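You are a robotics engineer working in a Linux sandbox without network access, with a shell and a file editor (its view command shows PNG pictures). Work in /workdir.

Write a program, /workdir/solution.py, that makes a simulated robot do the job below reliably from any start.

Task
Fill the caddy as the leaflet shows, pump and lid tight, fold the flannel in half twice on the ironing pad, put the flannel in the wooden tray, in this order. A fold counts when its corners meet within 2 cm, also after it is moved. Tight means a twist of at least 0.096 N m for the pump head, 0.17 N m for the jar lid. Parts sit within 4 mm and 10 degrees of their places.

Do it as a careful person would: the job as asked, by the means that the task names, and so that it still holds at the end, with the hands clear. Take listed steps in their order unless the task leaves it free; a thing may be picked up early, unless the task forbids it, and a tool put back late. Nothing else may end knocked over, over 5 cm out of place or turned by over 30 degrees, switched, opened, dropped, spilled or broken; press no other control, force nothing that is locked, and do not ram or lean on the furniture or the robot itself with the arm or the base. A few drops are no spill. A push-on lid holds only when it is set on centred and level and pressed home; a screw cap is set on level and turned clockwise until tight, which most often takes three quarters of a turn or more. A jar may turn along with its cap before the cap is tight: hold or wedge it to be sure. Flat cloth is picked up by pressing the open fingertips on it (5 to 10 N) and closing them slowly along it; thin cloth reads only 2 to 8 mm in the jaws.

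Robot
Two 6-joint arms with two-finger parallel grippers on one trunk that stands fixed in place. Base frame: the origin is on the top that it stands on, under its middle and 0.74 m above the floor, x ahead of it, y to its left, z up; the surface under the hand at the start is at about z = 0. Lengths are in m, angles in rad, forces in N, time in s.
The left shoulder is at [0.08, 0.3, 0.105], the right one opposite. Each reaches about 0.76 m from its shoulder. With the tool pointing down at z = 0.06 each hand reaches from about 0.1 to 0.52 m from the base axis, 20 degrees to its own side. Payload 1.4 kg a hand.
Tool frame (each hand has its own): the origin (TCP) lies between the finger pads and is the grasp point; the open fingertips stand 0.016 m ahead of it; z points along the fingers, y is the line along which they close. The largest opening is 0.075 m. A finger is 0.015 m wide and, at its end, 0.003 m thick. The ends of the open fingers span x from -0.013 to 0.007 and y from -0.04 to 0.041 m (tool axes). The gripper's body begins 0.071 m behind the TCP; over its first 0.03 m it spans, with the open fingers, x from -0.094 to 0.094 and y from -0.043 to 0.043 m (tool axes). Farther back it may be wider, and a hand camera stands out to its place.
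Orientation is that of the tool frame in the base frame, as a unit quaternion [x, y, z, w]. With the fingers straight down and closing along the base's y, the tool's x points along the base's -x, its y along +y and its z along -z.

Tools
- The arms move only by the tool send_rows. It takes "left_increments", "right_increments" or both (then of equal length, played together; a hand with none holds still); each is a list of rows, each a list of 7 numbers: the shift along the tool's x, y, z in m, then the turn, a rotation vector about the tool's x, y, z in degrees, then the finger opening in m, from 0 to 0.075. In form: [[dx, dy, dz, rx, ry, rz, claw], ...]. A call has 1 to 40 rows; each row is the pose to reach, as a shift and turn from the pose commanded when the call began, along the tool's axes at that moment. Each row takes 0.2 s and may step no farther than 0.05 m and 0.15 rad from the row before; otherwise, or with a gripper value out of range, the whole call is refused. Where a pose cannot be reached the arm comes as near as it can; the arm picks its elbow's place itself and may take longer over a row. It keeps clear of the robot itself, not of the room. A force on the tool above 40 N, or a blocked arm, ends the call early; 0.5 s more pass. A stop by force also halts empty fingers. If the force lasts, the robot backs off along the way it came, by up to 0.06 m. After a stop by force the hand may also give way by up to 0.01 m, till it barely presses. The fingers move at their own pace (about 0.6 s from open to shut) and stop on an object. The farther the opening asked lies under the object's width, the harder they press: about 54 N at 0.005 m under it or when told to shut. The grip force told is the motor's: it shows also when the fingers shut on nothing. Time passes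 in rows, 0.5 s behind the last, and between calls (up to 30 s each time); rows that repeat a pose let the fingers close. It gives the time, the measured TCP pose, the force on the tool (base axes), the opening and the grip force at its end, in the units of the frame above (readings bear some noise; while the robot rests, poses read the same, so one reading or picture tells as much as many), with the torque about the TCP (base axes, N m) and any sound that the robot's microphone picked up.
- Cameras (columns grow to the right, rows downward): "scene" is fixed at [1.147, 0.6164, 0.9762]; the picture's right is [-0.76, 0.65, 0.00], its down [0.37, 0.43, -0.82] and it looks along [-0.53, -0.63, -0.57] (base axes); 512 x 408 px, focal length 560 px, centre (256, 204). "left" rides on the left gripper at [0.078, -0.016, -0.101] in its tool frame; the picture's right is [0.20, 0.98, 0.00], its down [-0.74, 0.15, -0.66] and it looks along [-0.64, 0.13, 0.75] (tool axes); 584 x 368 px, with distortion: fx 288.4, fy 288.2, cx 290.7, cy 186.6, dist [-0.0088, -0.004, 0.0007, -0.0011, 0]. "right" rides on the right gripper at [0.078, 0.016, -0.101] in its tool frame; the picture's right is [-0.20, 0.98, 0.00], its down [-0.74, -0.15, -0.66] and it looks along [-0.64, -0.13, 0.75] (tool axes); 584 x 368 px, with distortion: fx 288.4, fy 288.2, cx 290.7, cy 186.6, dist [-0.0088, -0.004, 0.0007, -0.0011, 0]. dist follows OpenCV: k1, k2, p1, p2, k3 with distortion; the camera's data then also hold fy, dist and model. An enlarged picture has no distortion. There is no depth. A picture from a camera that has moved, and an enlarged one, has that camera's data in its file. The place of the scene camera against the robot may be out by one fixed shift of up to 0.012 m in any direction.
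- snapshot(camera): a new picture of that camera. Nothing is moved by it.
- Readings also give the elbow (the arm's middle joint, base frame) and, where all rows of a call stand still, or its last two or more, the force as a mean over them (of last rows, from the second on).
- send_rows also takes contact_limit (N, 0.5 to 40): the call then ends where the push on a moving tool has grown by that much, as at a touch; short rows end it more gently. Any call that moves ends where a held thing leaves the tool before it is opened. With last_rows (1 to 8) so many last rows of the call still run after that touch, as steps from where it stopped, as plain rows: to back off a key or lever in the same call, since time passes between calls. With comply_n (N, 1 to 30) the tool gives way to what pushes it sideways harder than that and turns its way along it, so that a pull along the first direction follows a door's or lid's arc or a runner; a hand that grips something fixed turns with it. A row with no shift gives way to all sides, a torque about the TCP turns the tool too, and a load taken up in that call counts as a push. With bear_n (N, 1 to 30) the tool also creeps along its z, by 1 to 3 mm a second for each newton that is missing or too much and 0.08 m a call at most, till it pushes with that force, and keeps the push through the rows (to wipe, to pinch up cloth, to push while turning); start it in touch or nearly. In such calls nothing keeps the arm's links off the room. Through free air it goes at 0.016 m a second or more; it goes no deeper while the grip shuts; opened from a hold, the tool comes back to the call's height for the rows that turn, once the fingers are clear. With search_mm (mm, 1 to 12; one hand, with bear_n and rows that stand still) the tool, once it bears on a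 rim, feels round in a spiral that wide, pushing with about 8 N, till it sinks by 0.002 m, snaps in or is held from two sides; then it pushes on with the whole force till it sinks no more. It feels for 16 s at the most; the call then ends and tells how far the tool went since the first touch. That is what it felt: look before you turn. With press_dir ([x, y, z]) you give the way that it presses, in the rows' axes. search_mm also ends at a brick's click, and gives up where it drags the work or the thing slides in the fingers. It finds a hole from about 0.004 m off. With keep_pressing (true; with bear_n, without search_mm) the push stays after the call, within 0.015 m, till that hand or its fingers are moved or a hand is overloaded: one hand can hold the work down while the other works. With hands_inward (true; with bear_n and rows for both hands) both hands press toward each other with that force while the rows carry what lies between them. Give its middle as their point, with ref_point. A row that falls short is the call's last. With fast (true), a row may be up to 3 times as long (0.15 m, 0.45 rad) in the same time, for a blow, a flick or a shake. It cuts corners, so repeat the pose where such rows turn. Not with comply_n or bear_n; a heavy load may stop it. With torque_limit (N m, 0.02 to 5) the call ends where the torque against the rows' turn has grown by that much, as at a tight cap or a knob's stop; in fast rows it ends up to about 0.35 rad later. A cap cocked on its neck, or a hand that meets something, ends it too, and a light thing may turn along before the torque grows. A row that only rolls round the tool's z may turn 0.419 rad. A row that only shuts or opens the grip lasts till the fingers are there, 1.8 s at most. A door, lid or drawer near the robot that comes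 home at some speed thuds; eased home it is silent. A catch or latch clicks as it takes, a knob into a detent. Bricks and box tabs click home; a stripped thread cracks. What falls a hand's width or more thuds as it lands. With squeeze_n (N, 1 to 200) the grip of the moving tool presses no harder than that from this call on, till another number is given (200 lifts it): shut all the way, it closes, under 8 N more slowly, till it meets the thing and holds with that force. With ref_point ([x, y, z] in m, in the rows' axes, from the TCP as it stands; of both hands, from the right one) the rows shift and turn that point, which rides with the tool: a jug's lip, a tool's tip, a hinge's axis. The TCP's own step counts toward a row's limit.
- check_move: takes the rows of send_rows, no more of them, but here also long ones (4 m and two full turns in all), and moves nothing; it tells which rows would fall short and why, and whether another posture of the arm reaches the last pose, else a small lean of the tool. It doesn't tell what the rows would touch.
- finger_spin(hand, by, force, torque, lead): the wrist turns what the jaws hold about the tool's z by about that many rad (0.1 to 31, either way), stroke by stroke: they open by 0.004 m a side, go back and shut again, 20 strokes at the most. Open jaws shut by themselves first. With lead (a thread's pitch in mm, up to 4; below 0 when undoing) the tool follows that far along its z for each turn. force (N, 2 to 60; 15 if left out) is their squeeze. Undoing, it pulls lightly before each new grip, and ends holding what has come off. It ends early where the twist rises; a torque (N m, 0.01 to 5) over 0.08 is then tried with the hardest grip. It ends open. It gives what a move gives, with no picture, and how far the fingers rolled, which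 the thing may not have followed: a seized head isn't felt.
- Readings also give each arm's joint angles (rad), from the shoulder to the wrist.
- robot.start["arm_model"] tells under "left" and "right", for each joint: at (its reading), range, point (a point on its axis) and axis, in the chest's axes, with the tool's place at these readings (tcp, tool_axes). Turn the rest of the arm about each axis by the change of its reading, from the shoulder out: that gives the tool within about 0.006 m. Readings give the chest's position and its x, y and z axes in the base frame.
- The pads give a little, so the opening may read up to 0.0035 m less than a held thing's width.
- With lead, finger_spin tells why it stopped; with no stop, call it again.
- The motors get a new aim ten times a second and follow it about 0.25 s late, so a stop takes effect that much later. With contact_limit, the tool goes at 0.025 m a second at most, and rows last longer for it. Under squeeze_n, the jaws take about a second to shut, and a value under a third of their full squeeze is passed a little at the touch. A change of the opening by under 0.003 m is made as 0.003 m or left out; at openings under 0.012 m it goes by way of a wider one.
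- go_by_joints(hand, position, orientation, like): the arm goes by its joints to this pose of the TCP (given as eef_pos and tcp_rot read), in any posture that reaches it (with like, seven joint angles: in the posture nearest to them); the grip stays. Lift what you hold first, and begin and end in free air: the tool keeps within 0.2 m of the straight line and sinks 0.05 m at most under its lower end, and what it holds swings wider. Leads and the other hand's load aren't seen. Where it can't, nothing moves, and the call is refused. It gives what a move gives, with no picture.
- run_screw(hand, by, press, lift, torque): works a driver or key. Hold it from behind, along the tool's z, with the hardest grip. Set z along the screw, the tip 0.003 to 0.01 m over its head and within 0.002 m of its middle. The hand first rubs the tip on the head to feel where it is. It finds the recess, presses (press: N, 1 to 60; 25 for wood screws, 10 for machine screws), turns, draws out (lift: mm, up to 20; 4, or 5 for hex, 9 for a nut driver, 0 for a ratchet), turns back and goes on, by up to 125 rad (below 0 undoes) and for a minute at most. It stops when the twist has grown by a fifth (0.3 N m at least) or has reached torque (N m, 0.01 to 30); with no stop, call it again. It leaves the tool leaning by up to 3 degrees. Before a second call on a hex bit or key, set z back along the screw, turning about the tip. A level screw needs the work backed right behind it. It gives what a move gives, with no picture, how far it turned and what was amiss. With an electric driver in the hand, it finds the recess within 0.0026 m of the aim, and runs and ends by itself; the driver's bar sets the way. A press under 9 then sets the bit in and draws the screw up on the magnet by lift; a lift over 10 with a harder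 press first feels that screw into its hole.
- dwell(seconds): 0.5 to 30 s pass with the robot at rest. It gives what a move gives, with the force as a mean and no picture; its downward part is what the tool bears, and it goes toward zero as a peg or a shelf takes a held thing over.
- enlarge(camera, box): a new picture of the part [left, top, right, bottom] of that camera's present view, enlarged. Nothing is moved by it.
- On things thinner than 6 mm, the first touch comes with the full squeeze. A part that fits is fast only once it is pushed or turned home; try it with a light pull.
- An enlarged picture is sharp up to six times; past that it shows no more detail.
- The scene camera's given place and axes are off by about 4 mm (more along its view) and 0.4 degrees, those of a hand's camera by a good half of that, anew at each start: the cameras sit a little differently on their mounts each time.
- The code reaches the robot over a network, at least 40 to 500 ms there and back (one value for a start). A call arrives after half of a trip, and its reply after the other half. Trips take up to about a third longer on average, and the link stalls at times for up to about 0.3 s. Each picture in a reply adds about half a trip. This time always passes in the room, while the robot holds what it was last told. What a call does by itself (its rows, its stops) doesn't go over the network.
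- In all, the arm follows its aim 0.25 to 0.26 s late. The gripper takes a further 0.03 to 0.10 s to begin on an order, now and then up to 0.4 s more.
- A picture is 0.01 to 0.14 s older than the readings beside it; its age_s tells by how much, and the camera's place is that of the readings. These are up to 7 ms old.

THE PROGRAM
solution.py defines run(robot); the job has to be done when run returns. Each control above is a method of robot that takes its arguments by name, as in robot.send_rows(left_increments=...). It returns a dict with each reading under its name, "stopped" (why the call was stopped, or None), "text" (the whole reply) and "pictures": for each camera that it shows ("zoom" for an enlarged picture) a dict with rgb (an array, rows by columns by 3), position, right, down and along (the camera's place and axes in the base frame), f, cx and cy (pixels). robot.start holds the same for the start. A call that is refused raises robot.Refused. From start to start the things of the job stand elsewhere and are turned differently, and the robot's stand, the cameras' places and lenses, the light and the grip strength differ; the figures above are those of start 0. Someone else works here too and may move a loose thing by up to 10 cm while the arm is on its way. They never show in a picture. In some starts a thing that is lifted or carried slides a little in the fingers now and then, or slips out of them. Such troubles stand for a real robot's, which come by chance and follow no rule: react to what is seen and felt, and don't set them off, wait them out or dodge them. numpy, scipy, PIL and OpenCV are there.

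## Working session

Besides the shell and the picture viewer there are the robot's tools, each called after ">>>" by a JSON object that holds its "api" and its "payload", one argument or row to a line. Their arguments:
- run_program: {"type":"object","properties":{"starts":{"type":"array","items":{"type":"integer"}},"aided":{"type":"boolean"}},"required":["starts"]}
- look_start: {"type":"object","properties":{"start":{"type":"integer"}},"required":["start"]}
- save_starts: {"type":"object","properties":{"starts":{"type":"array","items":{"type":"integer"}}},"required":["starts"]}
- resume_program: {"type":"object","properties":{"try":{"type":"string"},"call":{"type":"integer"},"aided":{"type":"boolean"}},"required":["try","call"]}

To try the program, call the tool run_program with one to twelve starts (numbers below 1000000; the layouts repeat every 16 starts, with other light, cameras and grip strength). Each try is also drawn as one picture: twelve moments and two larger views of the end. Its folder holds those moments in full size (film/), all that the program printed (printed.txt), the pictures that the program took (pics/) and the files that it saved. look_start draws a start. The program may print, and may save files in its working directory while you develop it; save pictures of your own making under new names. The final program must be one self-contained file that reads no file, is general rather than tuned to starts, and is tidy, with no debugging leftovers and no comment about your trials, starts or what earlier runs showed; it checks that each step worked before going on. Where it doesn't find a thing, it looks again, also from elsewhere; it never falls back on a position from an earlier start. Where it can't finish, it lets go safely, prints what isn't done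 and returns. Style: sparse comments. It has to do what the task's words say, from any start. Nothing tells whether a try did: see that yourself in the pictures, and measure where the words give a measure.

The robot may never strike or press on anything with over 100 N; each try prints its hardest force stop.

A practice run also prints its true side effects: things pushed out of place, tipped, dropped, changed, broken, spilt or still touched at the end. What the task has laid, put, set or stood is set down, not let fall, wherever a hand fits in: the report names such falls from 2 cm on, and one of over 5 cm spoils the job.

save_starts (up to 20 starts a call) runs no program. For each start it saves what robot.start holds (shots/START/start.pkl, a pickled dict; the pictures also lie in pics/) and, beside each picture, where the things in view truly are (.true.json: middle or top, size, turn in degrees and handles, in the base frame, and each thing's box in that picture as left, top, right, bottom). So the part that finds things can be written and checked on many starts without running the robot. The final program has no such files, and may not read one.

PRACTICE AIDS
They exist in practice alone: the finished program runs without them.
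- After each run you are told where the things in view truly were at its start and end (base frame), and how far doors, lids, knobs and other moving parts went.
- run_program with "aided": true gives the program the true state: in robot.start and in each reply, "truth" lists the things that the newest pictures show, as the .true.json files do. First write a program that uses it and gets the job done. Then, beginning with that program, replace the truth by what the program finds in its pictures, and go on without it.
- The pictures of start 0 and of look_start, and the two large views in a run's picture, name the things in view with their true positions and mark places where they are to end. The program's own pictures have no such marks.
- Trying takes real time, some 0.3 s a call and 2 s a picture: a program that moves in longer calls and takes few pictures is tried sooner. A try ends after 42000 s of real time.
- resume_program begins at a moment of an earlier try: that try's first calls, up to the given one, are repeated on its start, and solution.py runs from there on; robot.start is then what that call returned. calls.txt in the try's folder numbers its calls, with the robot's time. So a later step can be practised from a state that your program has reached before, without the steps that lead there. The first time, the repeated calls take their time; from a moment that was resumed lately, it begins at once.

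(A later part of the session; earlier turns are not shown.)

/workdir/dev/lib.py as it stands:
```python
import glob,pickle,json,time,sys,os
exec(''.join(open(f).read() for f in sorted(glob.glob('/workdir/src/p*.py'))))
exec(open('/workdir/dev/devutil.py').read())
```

View /workdir/dev/v.png

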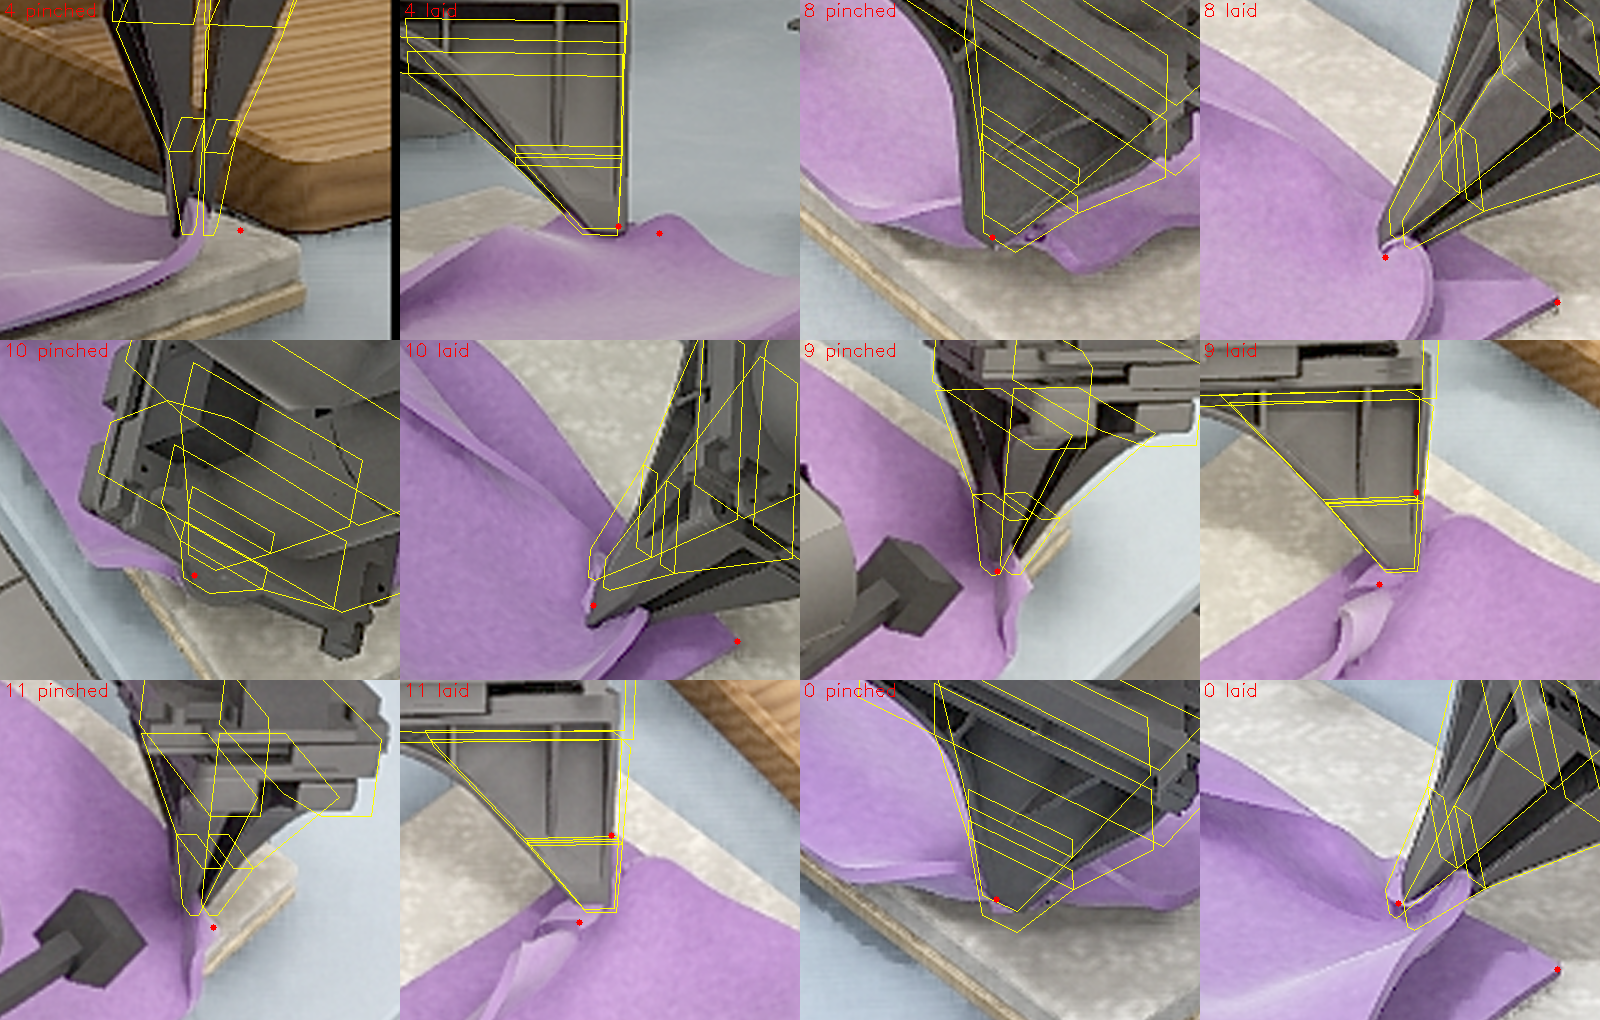

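```bash
cd /workdir; grep look# runs/027_start4/log.txt | cut -c1-420; python - <<'E'
import cv2,numpy as np
d='/workdir/runs/027_start4/'
ims=[cv2.imread(d+'look%03d.jpg'%k) for k in (1,3,4)]
cv2.imwrite('/workdir/dev/v.png',np.vstack([cv2.resize(i,(1500,int(i.shape[0]*1500/i.shape[1]))) for i in ims]))
E
```

```text
[5 12] look#1 cpu 2.4 MOVED ['dish'] cad9 bot7 lid8 dis7 res10 hol8 tea8 jar7 soa8 blo9 sha8 pum8 pad7 lea10 || cad9 lid9 dis3 res10 hol7 tea3 jar7 soa6 blo10 sha6 pad6 lea9 fin10 ERR bottle[ 2 -4  0] jar[ 6 -4  0] holder[ 5 -4 -1] shade[ 3 -2  0] dish[-339  -16    0] rest[ 5 -3  0] soap[ 5 -4  0] lid[ 3 -4  0] caddy[ 4 -3  0] block[ 3 -4  0]
[6 12] look#2 cpu 0.7  cad9 bot7 lid9 dis7 res10 hol8 tea8 jar7 soa8 blo9 sha8 pum8 pad7 lea10 || cad9 lid9 dis3 res10 hol7 tea3 jar7 soa6 blo10 sha6 pad6 lea8 fin10 || cad8 bot8 lid8 dis6 res7 hol9 tea9 jar9 soa10 blo8 sha9 pum8 pad6 tra8 lea10 ERR bottle[ 2 -4  0] jar[ 6 -4  0] holder[ 5 -4 -1] shade[ 3 -2  0] dish[-340  -16    0] rest[ 5 -3  0] soap[ 5 -4  0] lid[ 3 -4  0] caddy[ 4 -3  0] block[ 3 -4  0]
[10 24] look#3 cpu 0.3  hol10 tea5 soa8 sha7 pad4 tra3 fin10 || cad9 res10 hol8 tea8 jar8 soa7 sha8 pad6 tra9 ERR bottle[ 2 -4  0] jar[ 6 -5  0] holder[ 5 -5 -1] shade[ 3 -3  0] dish[-340  -16    0] rest[ 5 -3  0] soap[ 5 -4  0] lid[ 3 -5  0] caddy[ 4 -4  0] block[ 4 -4  0]
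[19 37] look#4 cpu 0.3  cad10 res7 hol2 jar0 blo5 sha5 pad7 lea10 fin10 || cad10 res10 hol9 tea8 jar7 soa7 sha8 pad6 tra9 ERR bottle[ 2 -4  0] jar[ 6 -5  0] holder[ 5 -5 -1] shade[ 4 -3  0] dish[-340  -16    0] rest[ 5 -3  0] soap[ 5 -4  0] lid[ 3 -5  0] caddy[ 4 -4  0] block[ 3 -4  0]
[42 80] look#5 cpu 0.2  res7 tea3 soa8 sha7 pad5 tra9 fin10 || cad10 res10 hol9 tea8 jar8 soa7 sha8 pad5 tra9 ERR bottle[ 2 -4  0] jar[ 6 -5  0] holder[ 5 -5 -1] shade[ 3 -3  0] dish[-340  -16    0] rest[ 5 -3  0] soap[ 5 -4  0] lid[ 3 -5  0] caddy[ 4 -4  0] block[ 3 -4  0]
[61 111] look#6 cpu 0.2  res10 pad5 tra6 fin10 || cad10 res10 hol9 tea8 jar8 soa7 sha9 pad5 tra9 ERR bottle[ 2 -4  0] jar[ 6 -5  0] holder[ 5 -5 -1] shade[ 3 -3  0] dish[-340  -16    0] rest[ 5 -3  0] soap[ 5 -4  0] lid[ 3 -5  0] caddy[ 4 -4  0] block[ 3 -4  0]
```

View /workdir/dev/v.png

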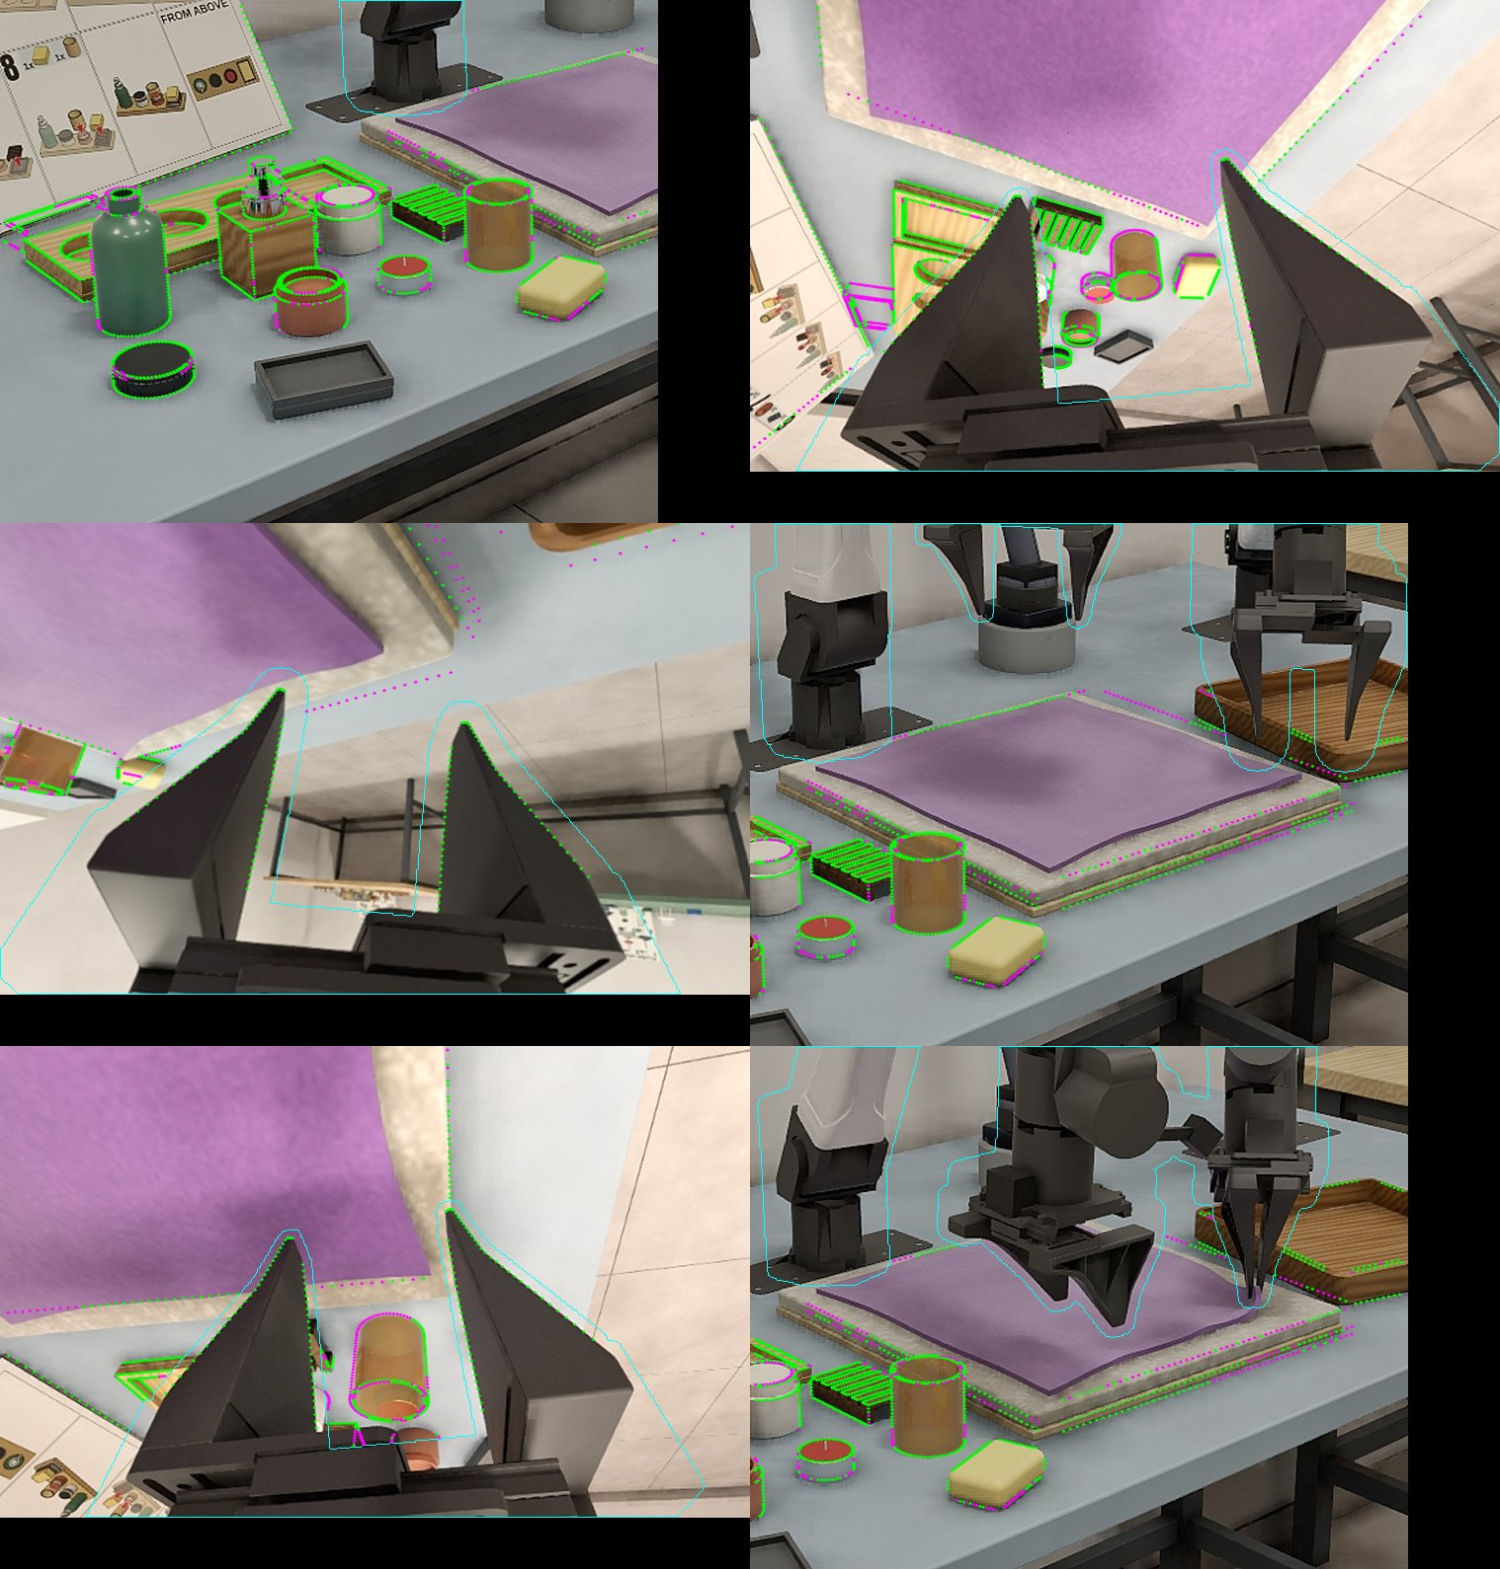

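```bash
cd /workdir; cat src/p2_shapes.py
```

```text
# ---------------------------------------------------------------- shapes (mm)
# An edge point is a place, a tangent and the radius by which the edge is rounded.

def line(a, b, radius=0, step=2.5):
    a, b = np.array(a, float), np.array(b, float)
    n = int(np.clip(norm(b - a) / step, 3, 50))
    t = (np.arange(n)[:, None] + 0.5) / n
    return np.c_[a + (b - a) * t, np.tile(unit(b - a), (n, 1)), np.full(n, radius)]


def loop(corners, radius=0):
    return np.vstack([line(corners[i - 1], corners[i], radius) for i in range(len(corners))])


def rect(x, y0, y1, z, radius=0):
    return loop([(-x, y0, z), (x, y0, z), (x, y1, z), (-x, y1, z)], radius)


def square(half, z, cut, radius=0):
    sides = [line((half, cut - half, z), (half, half - cut, z), radius, 6)]
    for _ in range(3):
        sides.append(sides[-1][:, [1, 0, 2, 4, 3, 5, 6]] * [-1, 1, 1, -1, 1, 1, 1])
    return np.vstack(sides)


def ring(r, z, y=0, radius=0):
    a = np.linspace(0, 2 * np.pi, max(16, int(r * 2.5)), endpoint=False)
    c, s, one = np.cos(a), np.sin(a), np.ones_like(a)
    return np.c_[r * c, y + r * s, z * one, -s, c, 0 * one, radius * one]


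def wall(r, z0, z1):
    return line((0, 0, z0), (0, 0, z1), r)


def posts(x, y, z0, z1, radius=0):
    return np.vstack([line((a, b, z0), (a, b, z1), radius) for a in (-x, x) for b in (-y, y)])


def cylinder(r, z0, z1, y=0, radius=0):
    def distance(P):
        a = np.hypot(P[..., 0], P[..., 1] - y) - r + radius
        b = abs(P[..., 2] - (z0 + z1) / 2) - (z1 - z0) / 2 + radius
        return np.hypot(np.maximum(a, 0), np.maximum(b, 0)) + np.minimum(np.maximum(a, b), 0) - radius
    return distance


def box(x, y0, y1, z0, z1, radius=0, ahead=0):
    middle = np.array([ahead, (y0 + y1) / 2, (z0 + z1) / 2])
    half = np.array([x, (y1 - y0) / 2, (z1 - z0) / 2]) - radius

    def distance(P):
        q = abs(P - middle) - half
        return norm(np.maximum(q, 0), axis=-1) + np.minimum(q.max(-1), 0) - radius
    return distance


def convex(corners):
    faces = ConvexHull(corners).equations
    return lambda P: (P @ faces[:, :3].T + faces[:, 3]).max(-1)


class Shape:
    """A thing's solid, its edges, its colour and the turn after which it looks the same."""

    def __init__(self, edges, solids=(), holes=(), colour=(0, 0, 0), patches=None, period=0, rough=0.2):
        self.solids, self.holes, self.period, self.rough = solids, holes, period * DEG, rough * MM
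        edges = np.vstack(edges)
        edges = np.vstack([edges, edges[edges[:, 6] > 0] * [1, 1, 1, 1, 1, 1, -1]])
        self.points, self.tangents, self.radii = edges[:, :3] * MM, edges[:, 3:6], edges[:, 6] * MM
        self.middle = (self.points.min(0) + self.points.max(0)) / 2
        self.size = (norm(self.points - self.middle, axis=1) + abs(self.radii)).max() + 2 * MM
        self.colour = np.log(np.array(colour) + 40.0)
        patches = self.middle + 0.6 * (self.points - self.middle) if patches is None else patches[:, :3] * MM
        self.patches = patches[np.linspace(0, len(patches) - 1, 18).astype(int)]
        self.facings = {}

    @cached_property
    def skin(self):
        eyes = 9 * np.vstack([turn(Z, np.arange(6) * np.pi / 6)[:, 0, :3] + 0.01 * Z, Z + 0.01 * X])
        P = self.outline(eyes).reshape(-1, 3) / MM
        P = P[np.unique(np.round(P / 4), axis=0, return_index=True)[1]]
        P = skin(P[ConvexHull(P, qhull_options='QJ').vertices], 10)
        return P[np.unique(np.round(P / (6 * MM)), axis=0, return_index=True)[1]]

    def distance(self, P, hollow=True):
        d = np.min([solid(P / MM) for solid in self.solids], 0)
        for hole in self.holes if hollow else ():
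            d = np.maximum(d, -hole(P / MM))
        return d * MM

    def outline(self, eye, index=slice(None)):
        """The edge points as seen from eye: rounded edges show where the sight line grazes them."""
        P, T, r = self.points[index], self.tangents[index], self.radii[index, None]
        sight = eye[..., None, :] - P
        sight = sight - T * (sight * T).sum(-1, keepdims=True)
        k = np.minimum(abs(r) / np.maximum(norm(sight, axis=-1, keepdims=True), 1e-6), 1)
        sight = unit(sight)
        return P + r * np.sqrt(1 - k * k) * np.cross(T, sight) + abs(r) * k * sight

    def hides(self, P, eye):
        hidden = np.zeros(len(P), bool)
        if not self.solids:
            return hidden
        sight = unit(eye - P)
        along = ((self.middle - P) * sight).sum(1)
        chord = self.size ** 2 - ((self.middle - P) ** 2).sum(1) + along ** 2
        live = np.flatnonzero((chord > 0) & (along > -self.size))
        t = np.maximum(along[live] - np.sqrt(chord[live]), 0.5 * MM)
        end = along[live] + np.sqrt(chord[live])
        while len(live):
            d = self.distance(P[live] + sight[live] * t[:, None]) + 0.3 * MM
            hidden[live[d < 0]] = True
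            t = t + np.maximum(d, 0.8 * MM)
            on = (d >= 0) & (t < end)
            live, t, end = live[on], t[on], end[on]
        return hidden

    def facing(self, eyes):
        """For each eye, roughly which edge points the thing itself doesn't hide."""
        sight = unit(eyes - self.middle)
        bins = np.round(np.c_[np.arctan2(sight[:, 1], sight[:, 0]), np.arcsin(sight[:, 2])] / 0.3).astype(int)
        keys, which = np.unique(bins @ [1, 100], return_index=True, return_inverse=True)[1:]
        for a, e in bins[keys].tolist():
            if (a, e) not in self.facings:
                eye = self.middle + (turn(Z, 0.3 * a) @ turn(Y, -0.3 * e))[:3, 0]
                self.facings[a, e] = ~self.hides(self.outline(eye), eye)
        return np.array([self.facings[a, e] for a, e in bins[keys].tolist()])[which]


WELLS = (-102, -36, 30)
SLATS = np.linspace(-34.5, 26.5, 6)
BOARD = [(94, -210, 2), (94, 210, 2), (-64, 210, 265), (-64, -210, 265)]
SHAPES = {
    'caddy': Shape(
        [rect(48, -138, 66, 18), rect(48, -138, 138, 0.3), line((-48, 66, 13), (-48, 138, 13)),
         line((48, 66, 13), (48, 138, 13)), line((-48, 138, 13), (48, 138, 13)), rect(40.5, 73, 130.5, 13),
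         rect(40.5, 73, 130.5, 6)] + [ring(26.1, z, y) for y in WELLS for z in (18, 6)],
        [box(48, -138, 66, 0, 18), box(48, 0, 138, 0, 13)],
        [cylinder(26.1, 6, 30, y) for y in WELLS] + [box(40.5, 73, 130.5, 6, 30)],
        (207, 171, 106), rect(37, -130, 125, 14), 360),
    'bottle': Shape(
        [wall(25, 3, 69), ring(23, 2, radius=2), ring(9, 69, radius=16), wall(11.5, 86, 97),
         ring(11.5, 86), ring(11.5, 98), ring(8, 98)],
        [cylinder(25, 0, 50, radius=2), cylinder(25, 20, 85, radius=16), cylinder(11.5, 60, 98)],
        [cylinder(8, 10, 110)], (66, 110, 84)),
    'jar': Shape(
        [wall(25, 3, 31), ring(23, 2, radius=2), ring(25, 32), wall(23.3, 33, 41), ring(23.3, 42), ring(20.5, 42)],
        [cylinder(25, 0, 32, radius=1), cylinder(23.3, 10, 42)], [cylinder(20.5, 40, 50)], (230, 225, 210)),
    'lid': Shape(
        [wall(26, 1, 13), ring(26, 0), ring(24.5, 12.5, radius=1.5), ring(25.2, 14)],
        [cylinder(26, 0, 14, radius=1)], [cylinder(23.6, -5, 11)], (58, 56, 55)),
    'holder': Shape(
        [wall(25, 3, 26), ring(23, 2, radius=2), ring(25, 27), ring(22.3, 33), ring(20, 33), ring(20, 26)],
        [cylinder(25, 0, 27, radius=1), cylinder(22.3, 10, 33)], [cylinder(20, 26, 50)], (178, 104, 74)),
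    'tealight': Shape(
        [wall(19, 1, 13), ring(19, 0), ring(18.3, 13)], [cylinder(19, 0, 13)], [], (205, 79, 70), ring(11, 13)),
    'shade': Shape(
        [wall(25.5, 1, 54), ring(25.5, 0), ring(25.5, 55), ring(23.3, 55)],
        [cylinder(25.5, 0, 55)], [cylinder(23.3, -5, 60)], (145, 117, 78), np.vstack([ring(23, 12), ring(23, 40)])),
    'dish': Shape(
        [rect(27.5, -39.5, 39.5, 16), rect(27.5, -39.5, 39.5, 0), posts(27.5, 39.5, 1, 15),
         rect(23.5, -35.5, 35.5, 16), rect(23.5, -35.5, 35.5, 10.5)],
        [box(27.5, -39.5, 39.5, 0, 16)], [box(23.5, -35.5, 35.5, 10.5, 30)], (100, 98, 96), period=180),
    'rest': Shape(
        [rect(22.5, y, y + 8, 16) for y in SLATS] + [posts(22.5, 34.5, 1, 15)]
        + [line((x, -34.5, 0), (x, 34.5, 0)) for x in (-22.5, 22.5)],
        [box(22.5, -34.5, 34.5, 0, 11)] + [box(22.5, y, y + 8, 5, 16) for y in SLATS], [], (105, 68, 48), period=180),
    'soap': Shape(
        [rect(15, -26.5, 26.5, 6, 6), rect(15, -26.5, 26.5, 15, 6), posts(15, 26.5, 6, 15, 6)],
        [box(21, -32.5, 32.5, 0, 21, 6)], [], (248, 235, 160), period=180),
    'block': Shape(
        [rect(26, -26, 26, 54), rect(26, -26, 26, 0), posts(26, 26, 1, 53)],
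        [box(26, -26, 26, 0, 54)], [cylinder(4.5, 5, 60)], (140, 103, 61), rect(17, -17, 17, 25), 90),
    'pump': Shape(
        [wall(15.3, 1, 15), ring(15.3, 0), ring(14.6, 17), wall(3.8, 18, 30), wall(9, 30, 39), ring(9, 40),
         ring(9, 30), wall(2.5, -47, -1), line((10, 0, 35.5), (28, 0, 35.5), 3.2, 1)],
        [cylinder(15.3, 0, 17), cylinder(3.8, 0, 35), cylinder(2.5, -47, 0), cylinder(9, 30, 40),
         box(14.3, -3.2, 3.2, 32.3, 38.7, 2.9, 14.3)], [cylinder(12, -1, 12)], (115, 108, 102), wall(1, 3, 38), 360),
    'pad': Shape(
        [square(165, 0.3, 10), square(165, 7, 10), square(161, 19, 10, 3)],
        [box(165, -165, 165, 0, 7), box(164, -164, 164, 0, 22, 3)], [], (211, 201, 185), square(154, 22, 0), 90, 0.8),
    'tray': Shape(
        [square(107, 0.3, 14), square(107, 29, 14), square(101.5, 29.5, 14)],
        [box(107, -107, 107, 0, 29.5)], [box(101.5, -101.5, 101.5, 5, 50)], (151, 102, 58), square(80, 8, 0), 90, 0.8),
    'leaflet': Shape(
        [loop(BOARD)], [convex(BOARD + [(-96, -210, 0), (-96, 210, 0)])], [], (223, 215, 204),
        loop([(90, -202, 9), (90, 202, 9), (-60, 202, 258), (-60, -202, 258)]), 360, 3),
}

# The hand, in its tool frame; a finger is given from its inner face outward.
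FINGER_EDGES = Shape([line((4.4, 0.3, 16.2), (5.15, 2.7, 16), step=0.6),
                      line((5.15, 2.7, 16), (5.35, 7.5, -11.5)), line((5.35, 7.5, -11.5), (5.5, 23.6, -50.2)),
                      line((-6.2, 0.1, 15.2), (-24.75, 0.45, -5.5)), line((-24.75, 0.45, -5.5), (-50, 2.4, -33.3))])
FINGER = [
    [(5, 0, 16), (5, 3, 16), (-7, 0, 16), (-7, 3, 16), (6, 0, -11), (6, 7.5, -11), (-30, 0, -11), (-30, 7, -11)],
    [(6, 0, -11), (6, 7.5, -11), (-30, 0, -11), (-30, 7, -11), (6, 0, -50), (6, 24, -50), (-68, 2, -51),
     (-68, 22, -51)],
    [(x, y, z) for x, inner in ((7, 0), (-70, 2), (-94, 8)) for y in (inner, 25) for z in (-53, -80)]]
PALM = [(x, y, z) for x in (7, -94) for y in (-43, 43) for z in (-70, -101)]


def drum(a, b, r):
    a, b = np.array(a, float), np.array(b, float)
    u = unit(np.cross(b - a, X if abs(unit(b - a)[0]) < 0.9 else Y))
    angles = np.arange(8)[:, None] * np.pi / 4
    rim = 1.04 * r * (np.cos(angles) * u + np.sin(angles) * np.cross(unit(b - a), u))
    return np.vstack([a + rim, b + rim])


def hand_pieces(side):
    lens = [(x, 16 * side + y, z) for x, z in ((68, -111), (86, -92), (104, -111), (86, -131)) for y in (-15, 15)]
    return [PALM, lens, drum((-44, 0, -90), (-44, 0, -200), 32), drum((-20, 8 * side, -120), (80, 16 * side, -120), 13)]


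# The links, each with the joint whose frame it rides on.
LINKS = [(0, drum((0, 0, -105), (0, 0, 40), 50)), (1, drum((0, 0, 0), (0, 0, 290), 42)),
         (2, drum((30, 0, -10), (-80, 0, 20), 45)), (2, drum((-58, 0, 15), (3, 0, 285), 40)),
         (3, drum((0, 0, 0), (-70, 0, 74), 35)), (3, drum((-100, 0, 74), (0, 0, 74), 33))]


def skin(corners, step):
    """Points spread over the surface of a convex piece."""
    corners = np.array(corners, float)
    points = []
    for face in corners[ConvexHull(corners).simplices]:
        n = int(np.ceil(2 * norm(face - np.roll(face, 1, 0), axis=1).max() / step))
        points += [np.array([i, j, n - i - j]) @ face / n for i in range(n + 1) for j in range(n + 1 - i)]
    points = np.array(points)
    first = np.unique(np.round(points / step), axis=0, return_index=True)[1]
    return np.vstack([corners, points[first]]) * MM
```

```bash
cd /workdir; cat src/p7_job.py; cat dev/t6.py; ls shots | tr '\n' ' '
```

```text
# ---------------------------------------------------------------- the caddy

PITCHES = np.arange(0, 61, 7.5) * DEG
APPROACH = 45 * MM
GOOD_GAP = 8 * MM
CAPS = {'pump': 0.096, 'lid': 0.17}
Grip = namedtuple('Grip', 'merit tool way pitch side width')


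def grip_on(height, yaw, pitch):
    """The tool, in a part's frame, with the fingertips at a height over its foot."""
    return shift(np.multiply.outer(height + 5 * np.cos(pitch) + 6 * np.sin(pitch), MM * Z)) @ aimed(yaw, pitch) @ shift(-TIP)


class Caddy:
    """Takes the parts to their places with one hand."""

    def __init__(self, world, eyes, arm):
        self.world, self.eyes, self.arm = world, eyes, arm

    def look(self, focus=None):
        close = self.eyes.bench() if focus is None else self.eyes.around(focus, 0.06)
        return self.eyes.look([self.eyes.hand(self.arm), close])

    def vantages(self):
        middle = place_of(self.world['caddy']) * [1, 1, 0]
        for x, y, z, yaw in ((0.08, 0.33, 0.18, -55), (0.06, 0.1, 0.19, -30), (0.15, 0.18, 0.19, -70), (0.05, 0, 0.18, -15)):
            poses = shift(middle + (x, y, z)) @ aimed(yaw * DEG, PITCHES)
            able = self.arm.clearance(poses, OPEN) > MARGIN
            if able.any():
                yield poses[able.argmax()]

    def survey(self):
        world, eyes, arm = self.world, self.eyes, self.arm
        if not eyes.find_caddy():
            raise Trouble('the caddy is not in sight')
        views = [eyes.bench(), View(arm.reply['pictures'][arm.name], arm.lens)]
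        world.fit(views, world.align(views[1]))
        eyes.find_parts(views[:1])
        eyes.find_furniture(eyes.whole)
        world.fit(views + [eyes.whole])
        for pose in self.vantages():
            arm.go(pose)
            views = [eyes.bench(), eyes.hand(arm)]
            eyes.look(views)
            whole = eyes.scene()
            eyes.find_furniture(whole)
            eyes.find_parts(views[:1])
            eyes.find_parts(views)
            eyes.look(views + [whole])
            if all(name in world.things for name in LOOSE):
                eyes.find_nozzle([eyes.around(world['pump'], 0.02, 0.05), views[1]])
                return
        raise Trouble('not found: ' + ', '.join(name for name in LOOSE if name not in world.things))

    def best_grip(self, name, poses, pitch, side, spare, lift):
        """Over a part's poses and the turns that make no difference, the grip that has most room."""
        part, period = PARTS[name], SHAPES[name].period % (2 * np.pi)
        yaws = np.arange(0, 2 * np.pi - 0.01, period or 7.5 * DEG) + (1 - side) * np.pi / 2
        tools = (poses.reshape(-1, 1, 4, 4) @ grip_on(part.grip, yaws, pitch)).reshape(-1, 4, 4)
        if name == 'pump' and self.world.parent[name] == 'block':
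            tools = tools[nozzle_is_free(inv(poses) @ tools)]
        return self.best_of(name, tools, pitch, side, min(part.widths[side] * MM + 2 * spare, OPEN), lift)

    def best_of(self, name, tools, pitch, side, width, lift):
        allow = {name: 1, PARTS[name].base: 4 * MM}
        room = self.arm.joints(raised(tools[:, None], np.array([0, lift])))[1].min(1)
        able = np.flatnonzero(room > 0.05)
        if not len(able):
            return Grip(-1, None, None, pitch, side, width)
        near = self.arm.clearance(raised(tools[able], 4 * MM), width, allow)
        order = np.argsort(-np.minimum(near, GOOD_GAP) - 0.1 * near - 6 * MM * np.minimum(room[able], 0.4))[:6]
        near, tools, room = near[order], tools[able[order]], room[able[order]]
        ways = unit(Z - np.array([0, 0.7, 9])[:, None] * tools[:, None, :3, 2])
        steps = shift(ways[:, :, None] * APPROACH * np.array([[0.4], [0.7], [1]]))
        gaps = np.minimum(self.arm.clearance(steps @ tools[:, None, None], width, allow).min(-1), near[:, None])
        merit = np.minimum(gaps, GOOD_GAP) + 0.1 * gaps + (6 * np.minimum(room, 0.4)[:, None] - 3 * pitch - [0, 0.2, 0.4]) * MM
        i, j = np.unravel_index(merit.argmax(), merit.shape)
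        return Grip(merit[i, j], tools[i], ways[i, j], pitch, side, width)

    def taking(self, name, poses, pitch, side):
        return self.best_grip(name, poses, pitch, side, 6 * MM, (55 if name == 'pump' else 15) * MM)

    def leaving(self, name, poses, pitch, side):
        return self.best_grip(name, poses, pitch, side, 3.5 * MM, (PARTS[name].depth + 10) * MM)

    def seat(self, name):
        T = self.world[PARTS[name].base] @ seat_of(name)
        return upright(T)

    def plan(self, name):
        """The grip to take a part with, and the spot to set it down on first if no grip gets it home."""
        kinds = [(pitch, side) for side in range(len(PARTS[name].widths)) for pitch in PITCHES]
        takes = [self.taking(name, upright(self.world[name]), *kind) for kind in kinds]
        leaves = [self.leaving(name, self.seat(name), *kind) for kind in kinds]
        take, leave = max(zip(takes, leaves), key=lambda pair: sum(np.sort([grip.merit for grip in pair]) * (1, 0.2)))
        direct = min(take.merit, leave.merit)
        if direct < 4 * MM:
            for skew in (0, 10 * DEG, 18 * DEG):
                if skew and SHAPES[name].period == np.pi:
                    turned = upright(self.world[name]) @ turn(Z, np.array([-skew, skew]))
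                    takes += [self.best_grip(name, turned, *kind, 9 * MM, 15 * MM) for kind in kinds]
                first = max(takes, key=lambda grip: grip.merit)
                if first.merit > 6 * MM:
                    break
            merit, spot = self.spot(name, first, [grip for grip in leaves if grip.merit > max(direct + MM, 0)])
            if min(merit, first.merit) > max(direct + MM, 0):
                return first, spot
        if direct < 0:
            raise Trouble('there is no room to handle the ' + name)
        return take, None

    def spot(self, name, first, seconds):
        """A free spot among the parts where one grip can be changed for another."""
        spots = shift(RANDOM.uniform((0.08, -0.17, 0), (0.26, 0.17, 0), (2500, 3))) @ upright(self.world['caddy'])
        spots = spots @ turn(Z, RANDOM.uniform(0, np.pi, len(spots)))
        footprint = SHAPES[name].skin[::4] * [1, 1, 0] + 15 * MM * Z
        spots = spots[self.world.distance(carry(spots, footprint), {name: 1}).min(1) > 9 * MM]
        best = -1, None
        for second in seconds:
            yaws = np.pi * np.arange(2) + (1 - second.side) * np.pi / 2
            tools = raised(spots[:, None] @ grip_on(PARTS[name].grip, yaws, second.pitch), APPROACH)
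            for T in spots[self.arm.joints(tools)[1].max(1) > 0.05][:30]:
                merit = second.merit + 3 * MM
                for grip in (second, first):
                    merit = min(merit, self.taking(name, T, grip.pitch, grip.side).merit) if merit > best[0] else merit
                best = (merit, T) if merit > best[0] else best
        return best

    def grasp(self, name, grip):
        """Closes the fingers on the part, unless it turns out to stand elsewhere."""
        world, arm, part = self.world, self.arm, PARTS[name]
        tool = inv(upright(world[name])) @ grip.tool
        arm.claw = grip.width
        arm.go(shift(APPROACH * grip.way) @ grip.tool)
        if self.look():
            return False
        arm.glide(shift(14 * MM * grip.way) @ upright(world[name]) @ tool)
        if self.look(world[name]):
            arm.glide(shift(APPROACH * grip.way) @ arm.pose)
            return False
        goal = upright(world[name]) @ tool
        arm.glide(raised(goal, -1.5 * MM), 5 * MM)
        arm.settle(goal, within=MM, tries=3)
        arm.jaws(0, part.squeeze)
        if not part.widths[grip.side] * MM - 5 * MM < arm.width < grip.width - 7 * MM:
            arm.jaws(grip.width)
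            arm.glide(shift(APPROACH * grip.way) @ arm.pose)
            self.look()
            return False
        held = inv(arm.pose) @ world[name]
        skew = wrap(np.arctan2(held[1, 1], held[1, 0]), np.pi / 2) * (SHAPES[name].period == np.pi)
        held = held @ turn(Z, 0.7 * skew)
        held[1, 3] -= carry(held, part.grip * MM * Z[None])[0, 1]
        world.set(name, held, spread(1, (1, 1, 1 + abs(skew) / DEG / 2)), arm.name)
        arm.held = name
        return True

    def pick(self, name, grip):
        if not self.grasp(name, grip):
            return False
        if not self.arm.glide(raised(self.arm.pose, (58 if name == 'pump' else 20) * MM), 15 * MM):
            raise Trouble('the %s did not come up' % name)
        return True

    def bring(self, name, target, grip, depth):
        """Carries the part over its target and lowers it until it rests; returns how high that is over the target."""
        world, arm = self.world, self.arm
        spin = yaw_of(inv(target()) @ grip.tool @ world.value[name])
        spin -= wrap(spin, np.pi) * (SHAPES[name].period == np.pi)

        def goal(height):
            return raised(target() @ turn(Z, spin), height) @ inv(world.value[name])

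        def foot():
            return carry(world.value[name], SHAPES[name].points[:, 2].min() * Z[None])[0]

        arm.go(goal(depth + 16 * MM))
        if self.look():
            arm.go(goal(depth + 16 * MM))
            self.look()
        for _ in range(3):
            arm.glide(goal(depth + 4 * MM), 6 * MM)
            for _ in range(3):
                self.look(target())
                miss = norm(carry(goal(0), foot()[None])[0, :2] - carry(arm.pose, foot()[None])[0, :2])
                arm.settle(goal(depth + 3 * MM), foot())
                if miss < 1.2 * MM:
                    break
            arm.glide(goal(-1.5 * MM), 3 * MM, contact_limit=9)
            height = (inv(target()) @ world[name])[2, 3]
            if height < max(depth - 3 * MM, 3 * MM):
                break
        return height

    def release(self, name, grip, base):
        world, arm = self.world, self.arm
        arm.jaws(grip.width)
        T, arm.held = upright(world[name]), None
        T[2, 3] = max(self.seat(name)[2, 3], T[2, 3] * (name in CAPS)) if base else 0
        world.put(name, T, spread((1.5, 1.5, 1.5), (2, 2, 2)) if base else spread((2, 2, 0.03), (0.02, 0.02, 3)), base)
        arm.glide(shift(APPROACH * grip.way) @ arm.pose, 15 * MM)
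        self.look(T)

    def sweep(self, name, pitches, gripped=False):
        """The grip on a seated cap from which the hand can turn it farthest, and how far."""
        T, yaws = shift(place_of(self.seat(name))), np.arange(-180, 180, 5) * DEG
        width, best = (70 if name == 'pump' else 62) * MM, (0, None)
        for pitch in pitches:
            tools = T @ grip_on(PARTS[name].grip, yaws, pitch)
            gap = self.arm.clearance(tools, width, {name: 1, PARTS[name].base: 4 * MM})
            clear = (gap > 5 * MM) & (self.arm.joints(raised(tools, 4 * MM))[1] > 0.06)
            free = nozzle_is_free(inv(self.world[name]) @ tools) if name == 'pump' and not gripped else clear
            lift = (PARTS[name].depth + 10) * MM if gripped else 0
            for i in sorted(np.flatnonzero(clear & free), key=lambda i: -np.argmin(clear[i::-1])):
                angle = 5 * DEG * (np.argmin(clear[i::-1]) - 1)
                grip = self.best_of(name, tools[i:i + 1], pitch, 0, width, lift) if angle > best[0] else None
                if grip and grip.merit > 4 * MM:
                    best = angle, grip
        return best

    def install(self, name):
        part = PARTS[name]
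        for _ in range(8):
            take, spot = self.plan(name)
            if not self.pick(name, take):
                continue
            target = (lambda: self.seat(name)) if spot is None else (lambda: spot)
            leave = self.leaving(name, target(), take.pitch, take.side)
            self.bring(name, target, leave, part.depth * MM * (spot is None))
            self.release(name, leave, part.base if spot is None else None)
            if spot is None:
                return
        raise Trouble('the %s is not in its place' % name)


def nozzle_is_free(tools):
    """Whether fingers that hold the pump's collar, at these poses in its frame, keep off its nozzle."""
    P = carry(inv(tools), np.linspace(12, 28, 5)[:, None] * MM * X + 35.5 * MM * Z) / MM
    P[..., 1] = abs(P[..., 1]) - 15.3
    return np.min([convex(piece)(P) for piece in FINGER], axis=(0, 2)) > 6


def run(robot):
    world = Map()
    eyes = Eyes(robot, world)
    right, left = Arm(robot, 'right', world), Arm(robot, 'left', world)
    caddy = Caddy(world, eyes, right)
    caddy.survey()
    for name in PARTS:
        if name not in ('pump', 'lid'):
            caddy.install(name)
exec(open('/workdir/dev/lib.py').read())
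def truemap(st):
    s=pickle.load(open(f'shots/{st}/start.pkl','rb'))
    w=Map();E=Eyes(Fake(s),w)
    R=Arm(Fake(s),'right',w);L=Arm(Fake(s),'left',w)
    P=truth_poses(json.load(open(f'shots/{st}/pics/000_scene.true.json'))['things'])
    for n,T in P.items(): w.set(n,T,ON_TABLE)
    w.put('pump',P['pump'],ON_TABLE,'block')
    return w,E,R,L
show=lambda x:'m%.0f p%.0f y%.0f s%d'%(x.merit*1000,x.pitch/DEG,np.degrees(np.arctan2(-x.tool[0,1],x.tool[1,1])),x.side)
def tele(R,T):
    R.read(R.frames(R.joints(T)[0])[-1])
def route(R,T):
    t0=time.time()
    try: p=R.route(T)
    except Trouble:
        load=carry(R.world.value[R.held],SHAPES[R.held].skin) if R.held else None
        p=[];print('FAIL',R.clearance(np.array([R.pose,T]),R.width,load=load),R.q,R.joints(T))
    tele(R,T);return '%d(%.1fs)'%(len(p),time.time()-t0)
if __name__=='__main__':
  for st in map(int,sys.argv[1:]):
    w,E,R,L=truemap(st);C=Caddy(w,E,R);t0=time.time()
    print('start',st,place_of(w['caddy']),place_of(w['leaflet']) if 'leaflet' in w.things else None,[route(R,T) for T in C.vantages()])
    for n,p in PARTS.items():
        if n not in w.things: print(n,'missing');w.set(n,seat_of(n),ON_TABLE,p.base);continue
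        while 1:
            a,spot=C.plan(n);R.claw=R.width=a.width;r1=route(R,shift(APPROACH*a.way)@a.tool)
            tele(R,a.tool);w.put(n,w[n],ON_TABLE,'right');R.held=n;tele(R,raised(a.tool,.058 if n=='pump' else .02))
            S=C.seat(n) if spot is None else spot
            b=C.leaving(n,S,a.pitch,a.side);r2=route(R,raised(b.tool,(p.depth+16)*MM));tele(R,b.tool);w.put(n,w[n],ON_TABLE,p.base if spot is None else None);R.held=None
            tele(R,shift(APPROACH*b.way)@b.tool)
            print('  %-8s'%n,show(a),'->',show(b),'' if spot is None else place_of(spot),r1,r2)
            if spot is None: break
    print(time.time()-t0)
0 1 10 11 12 13 14 15 2 3 4 5 6 7 8 9 
```

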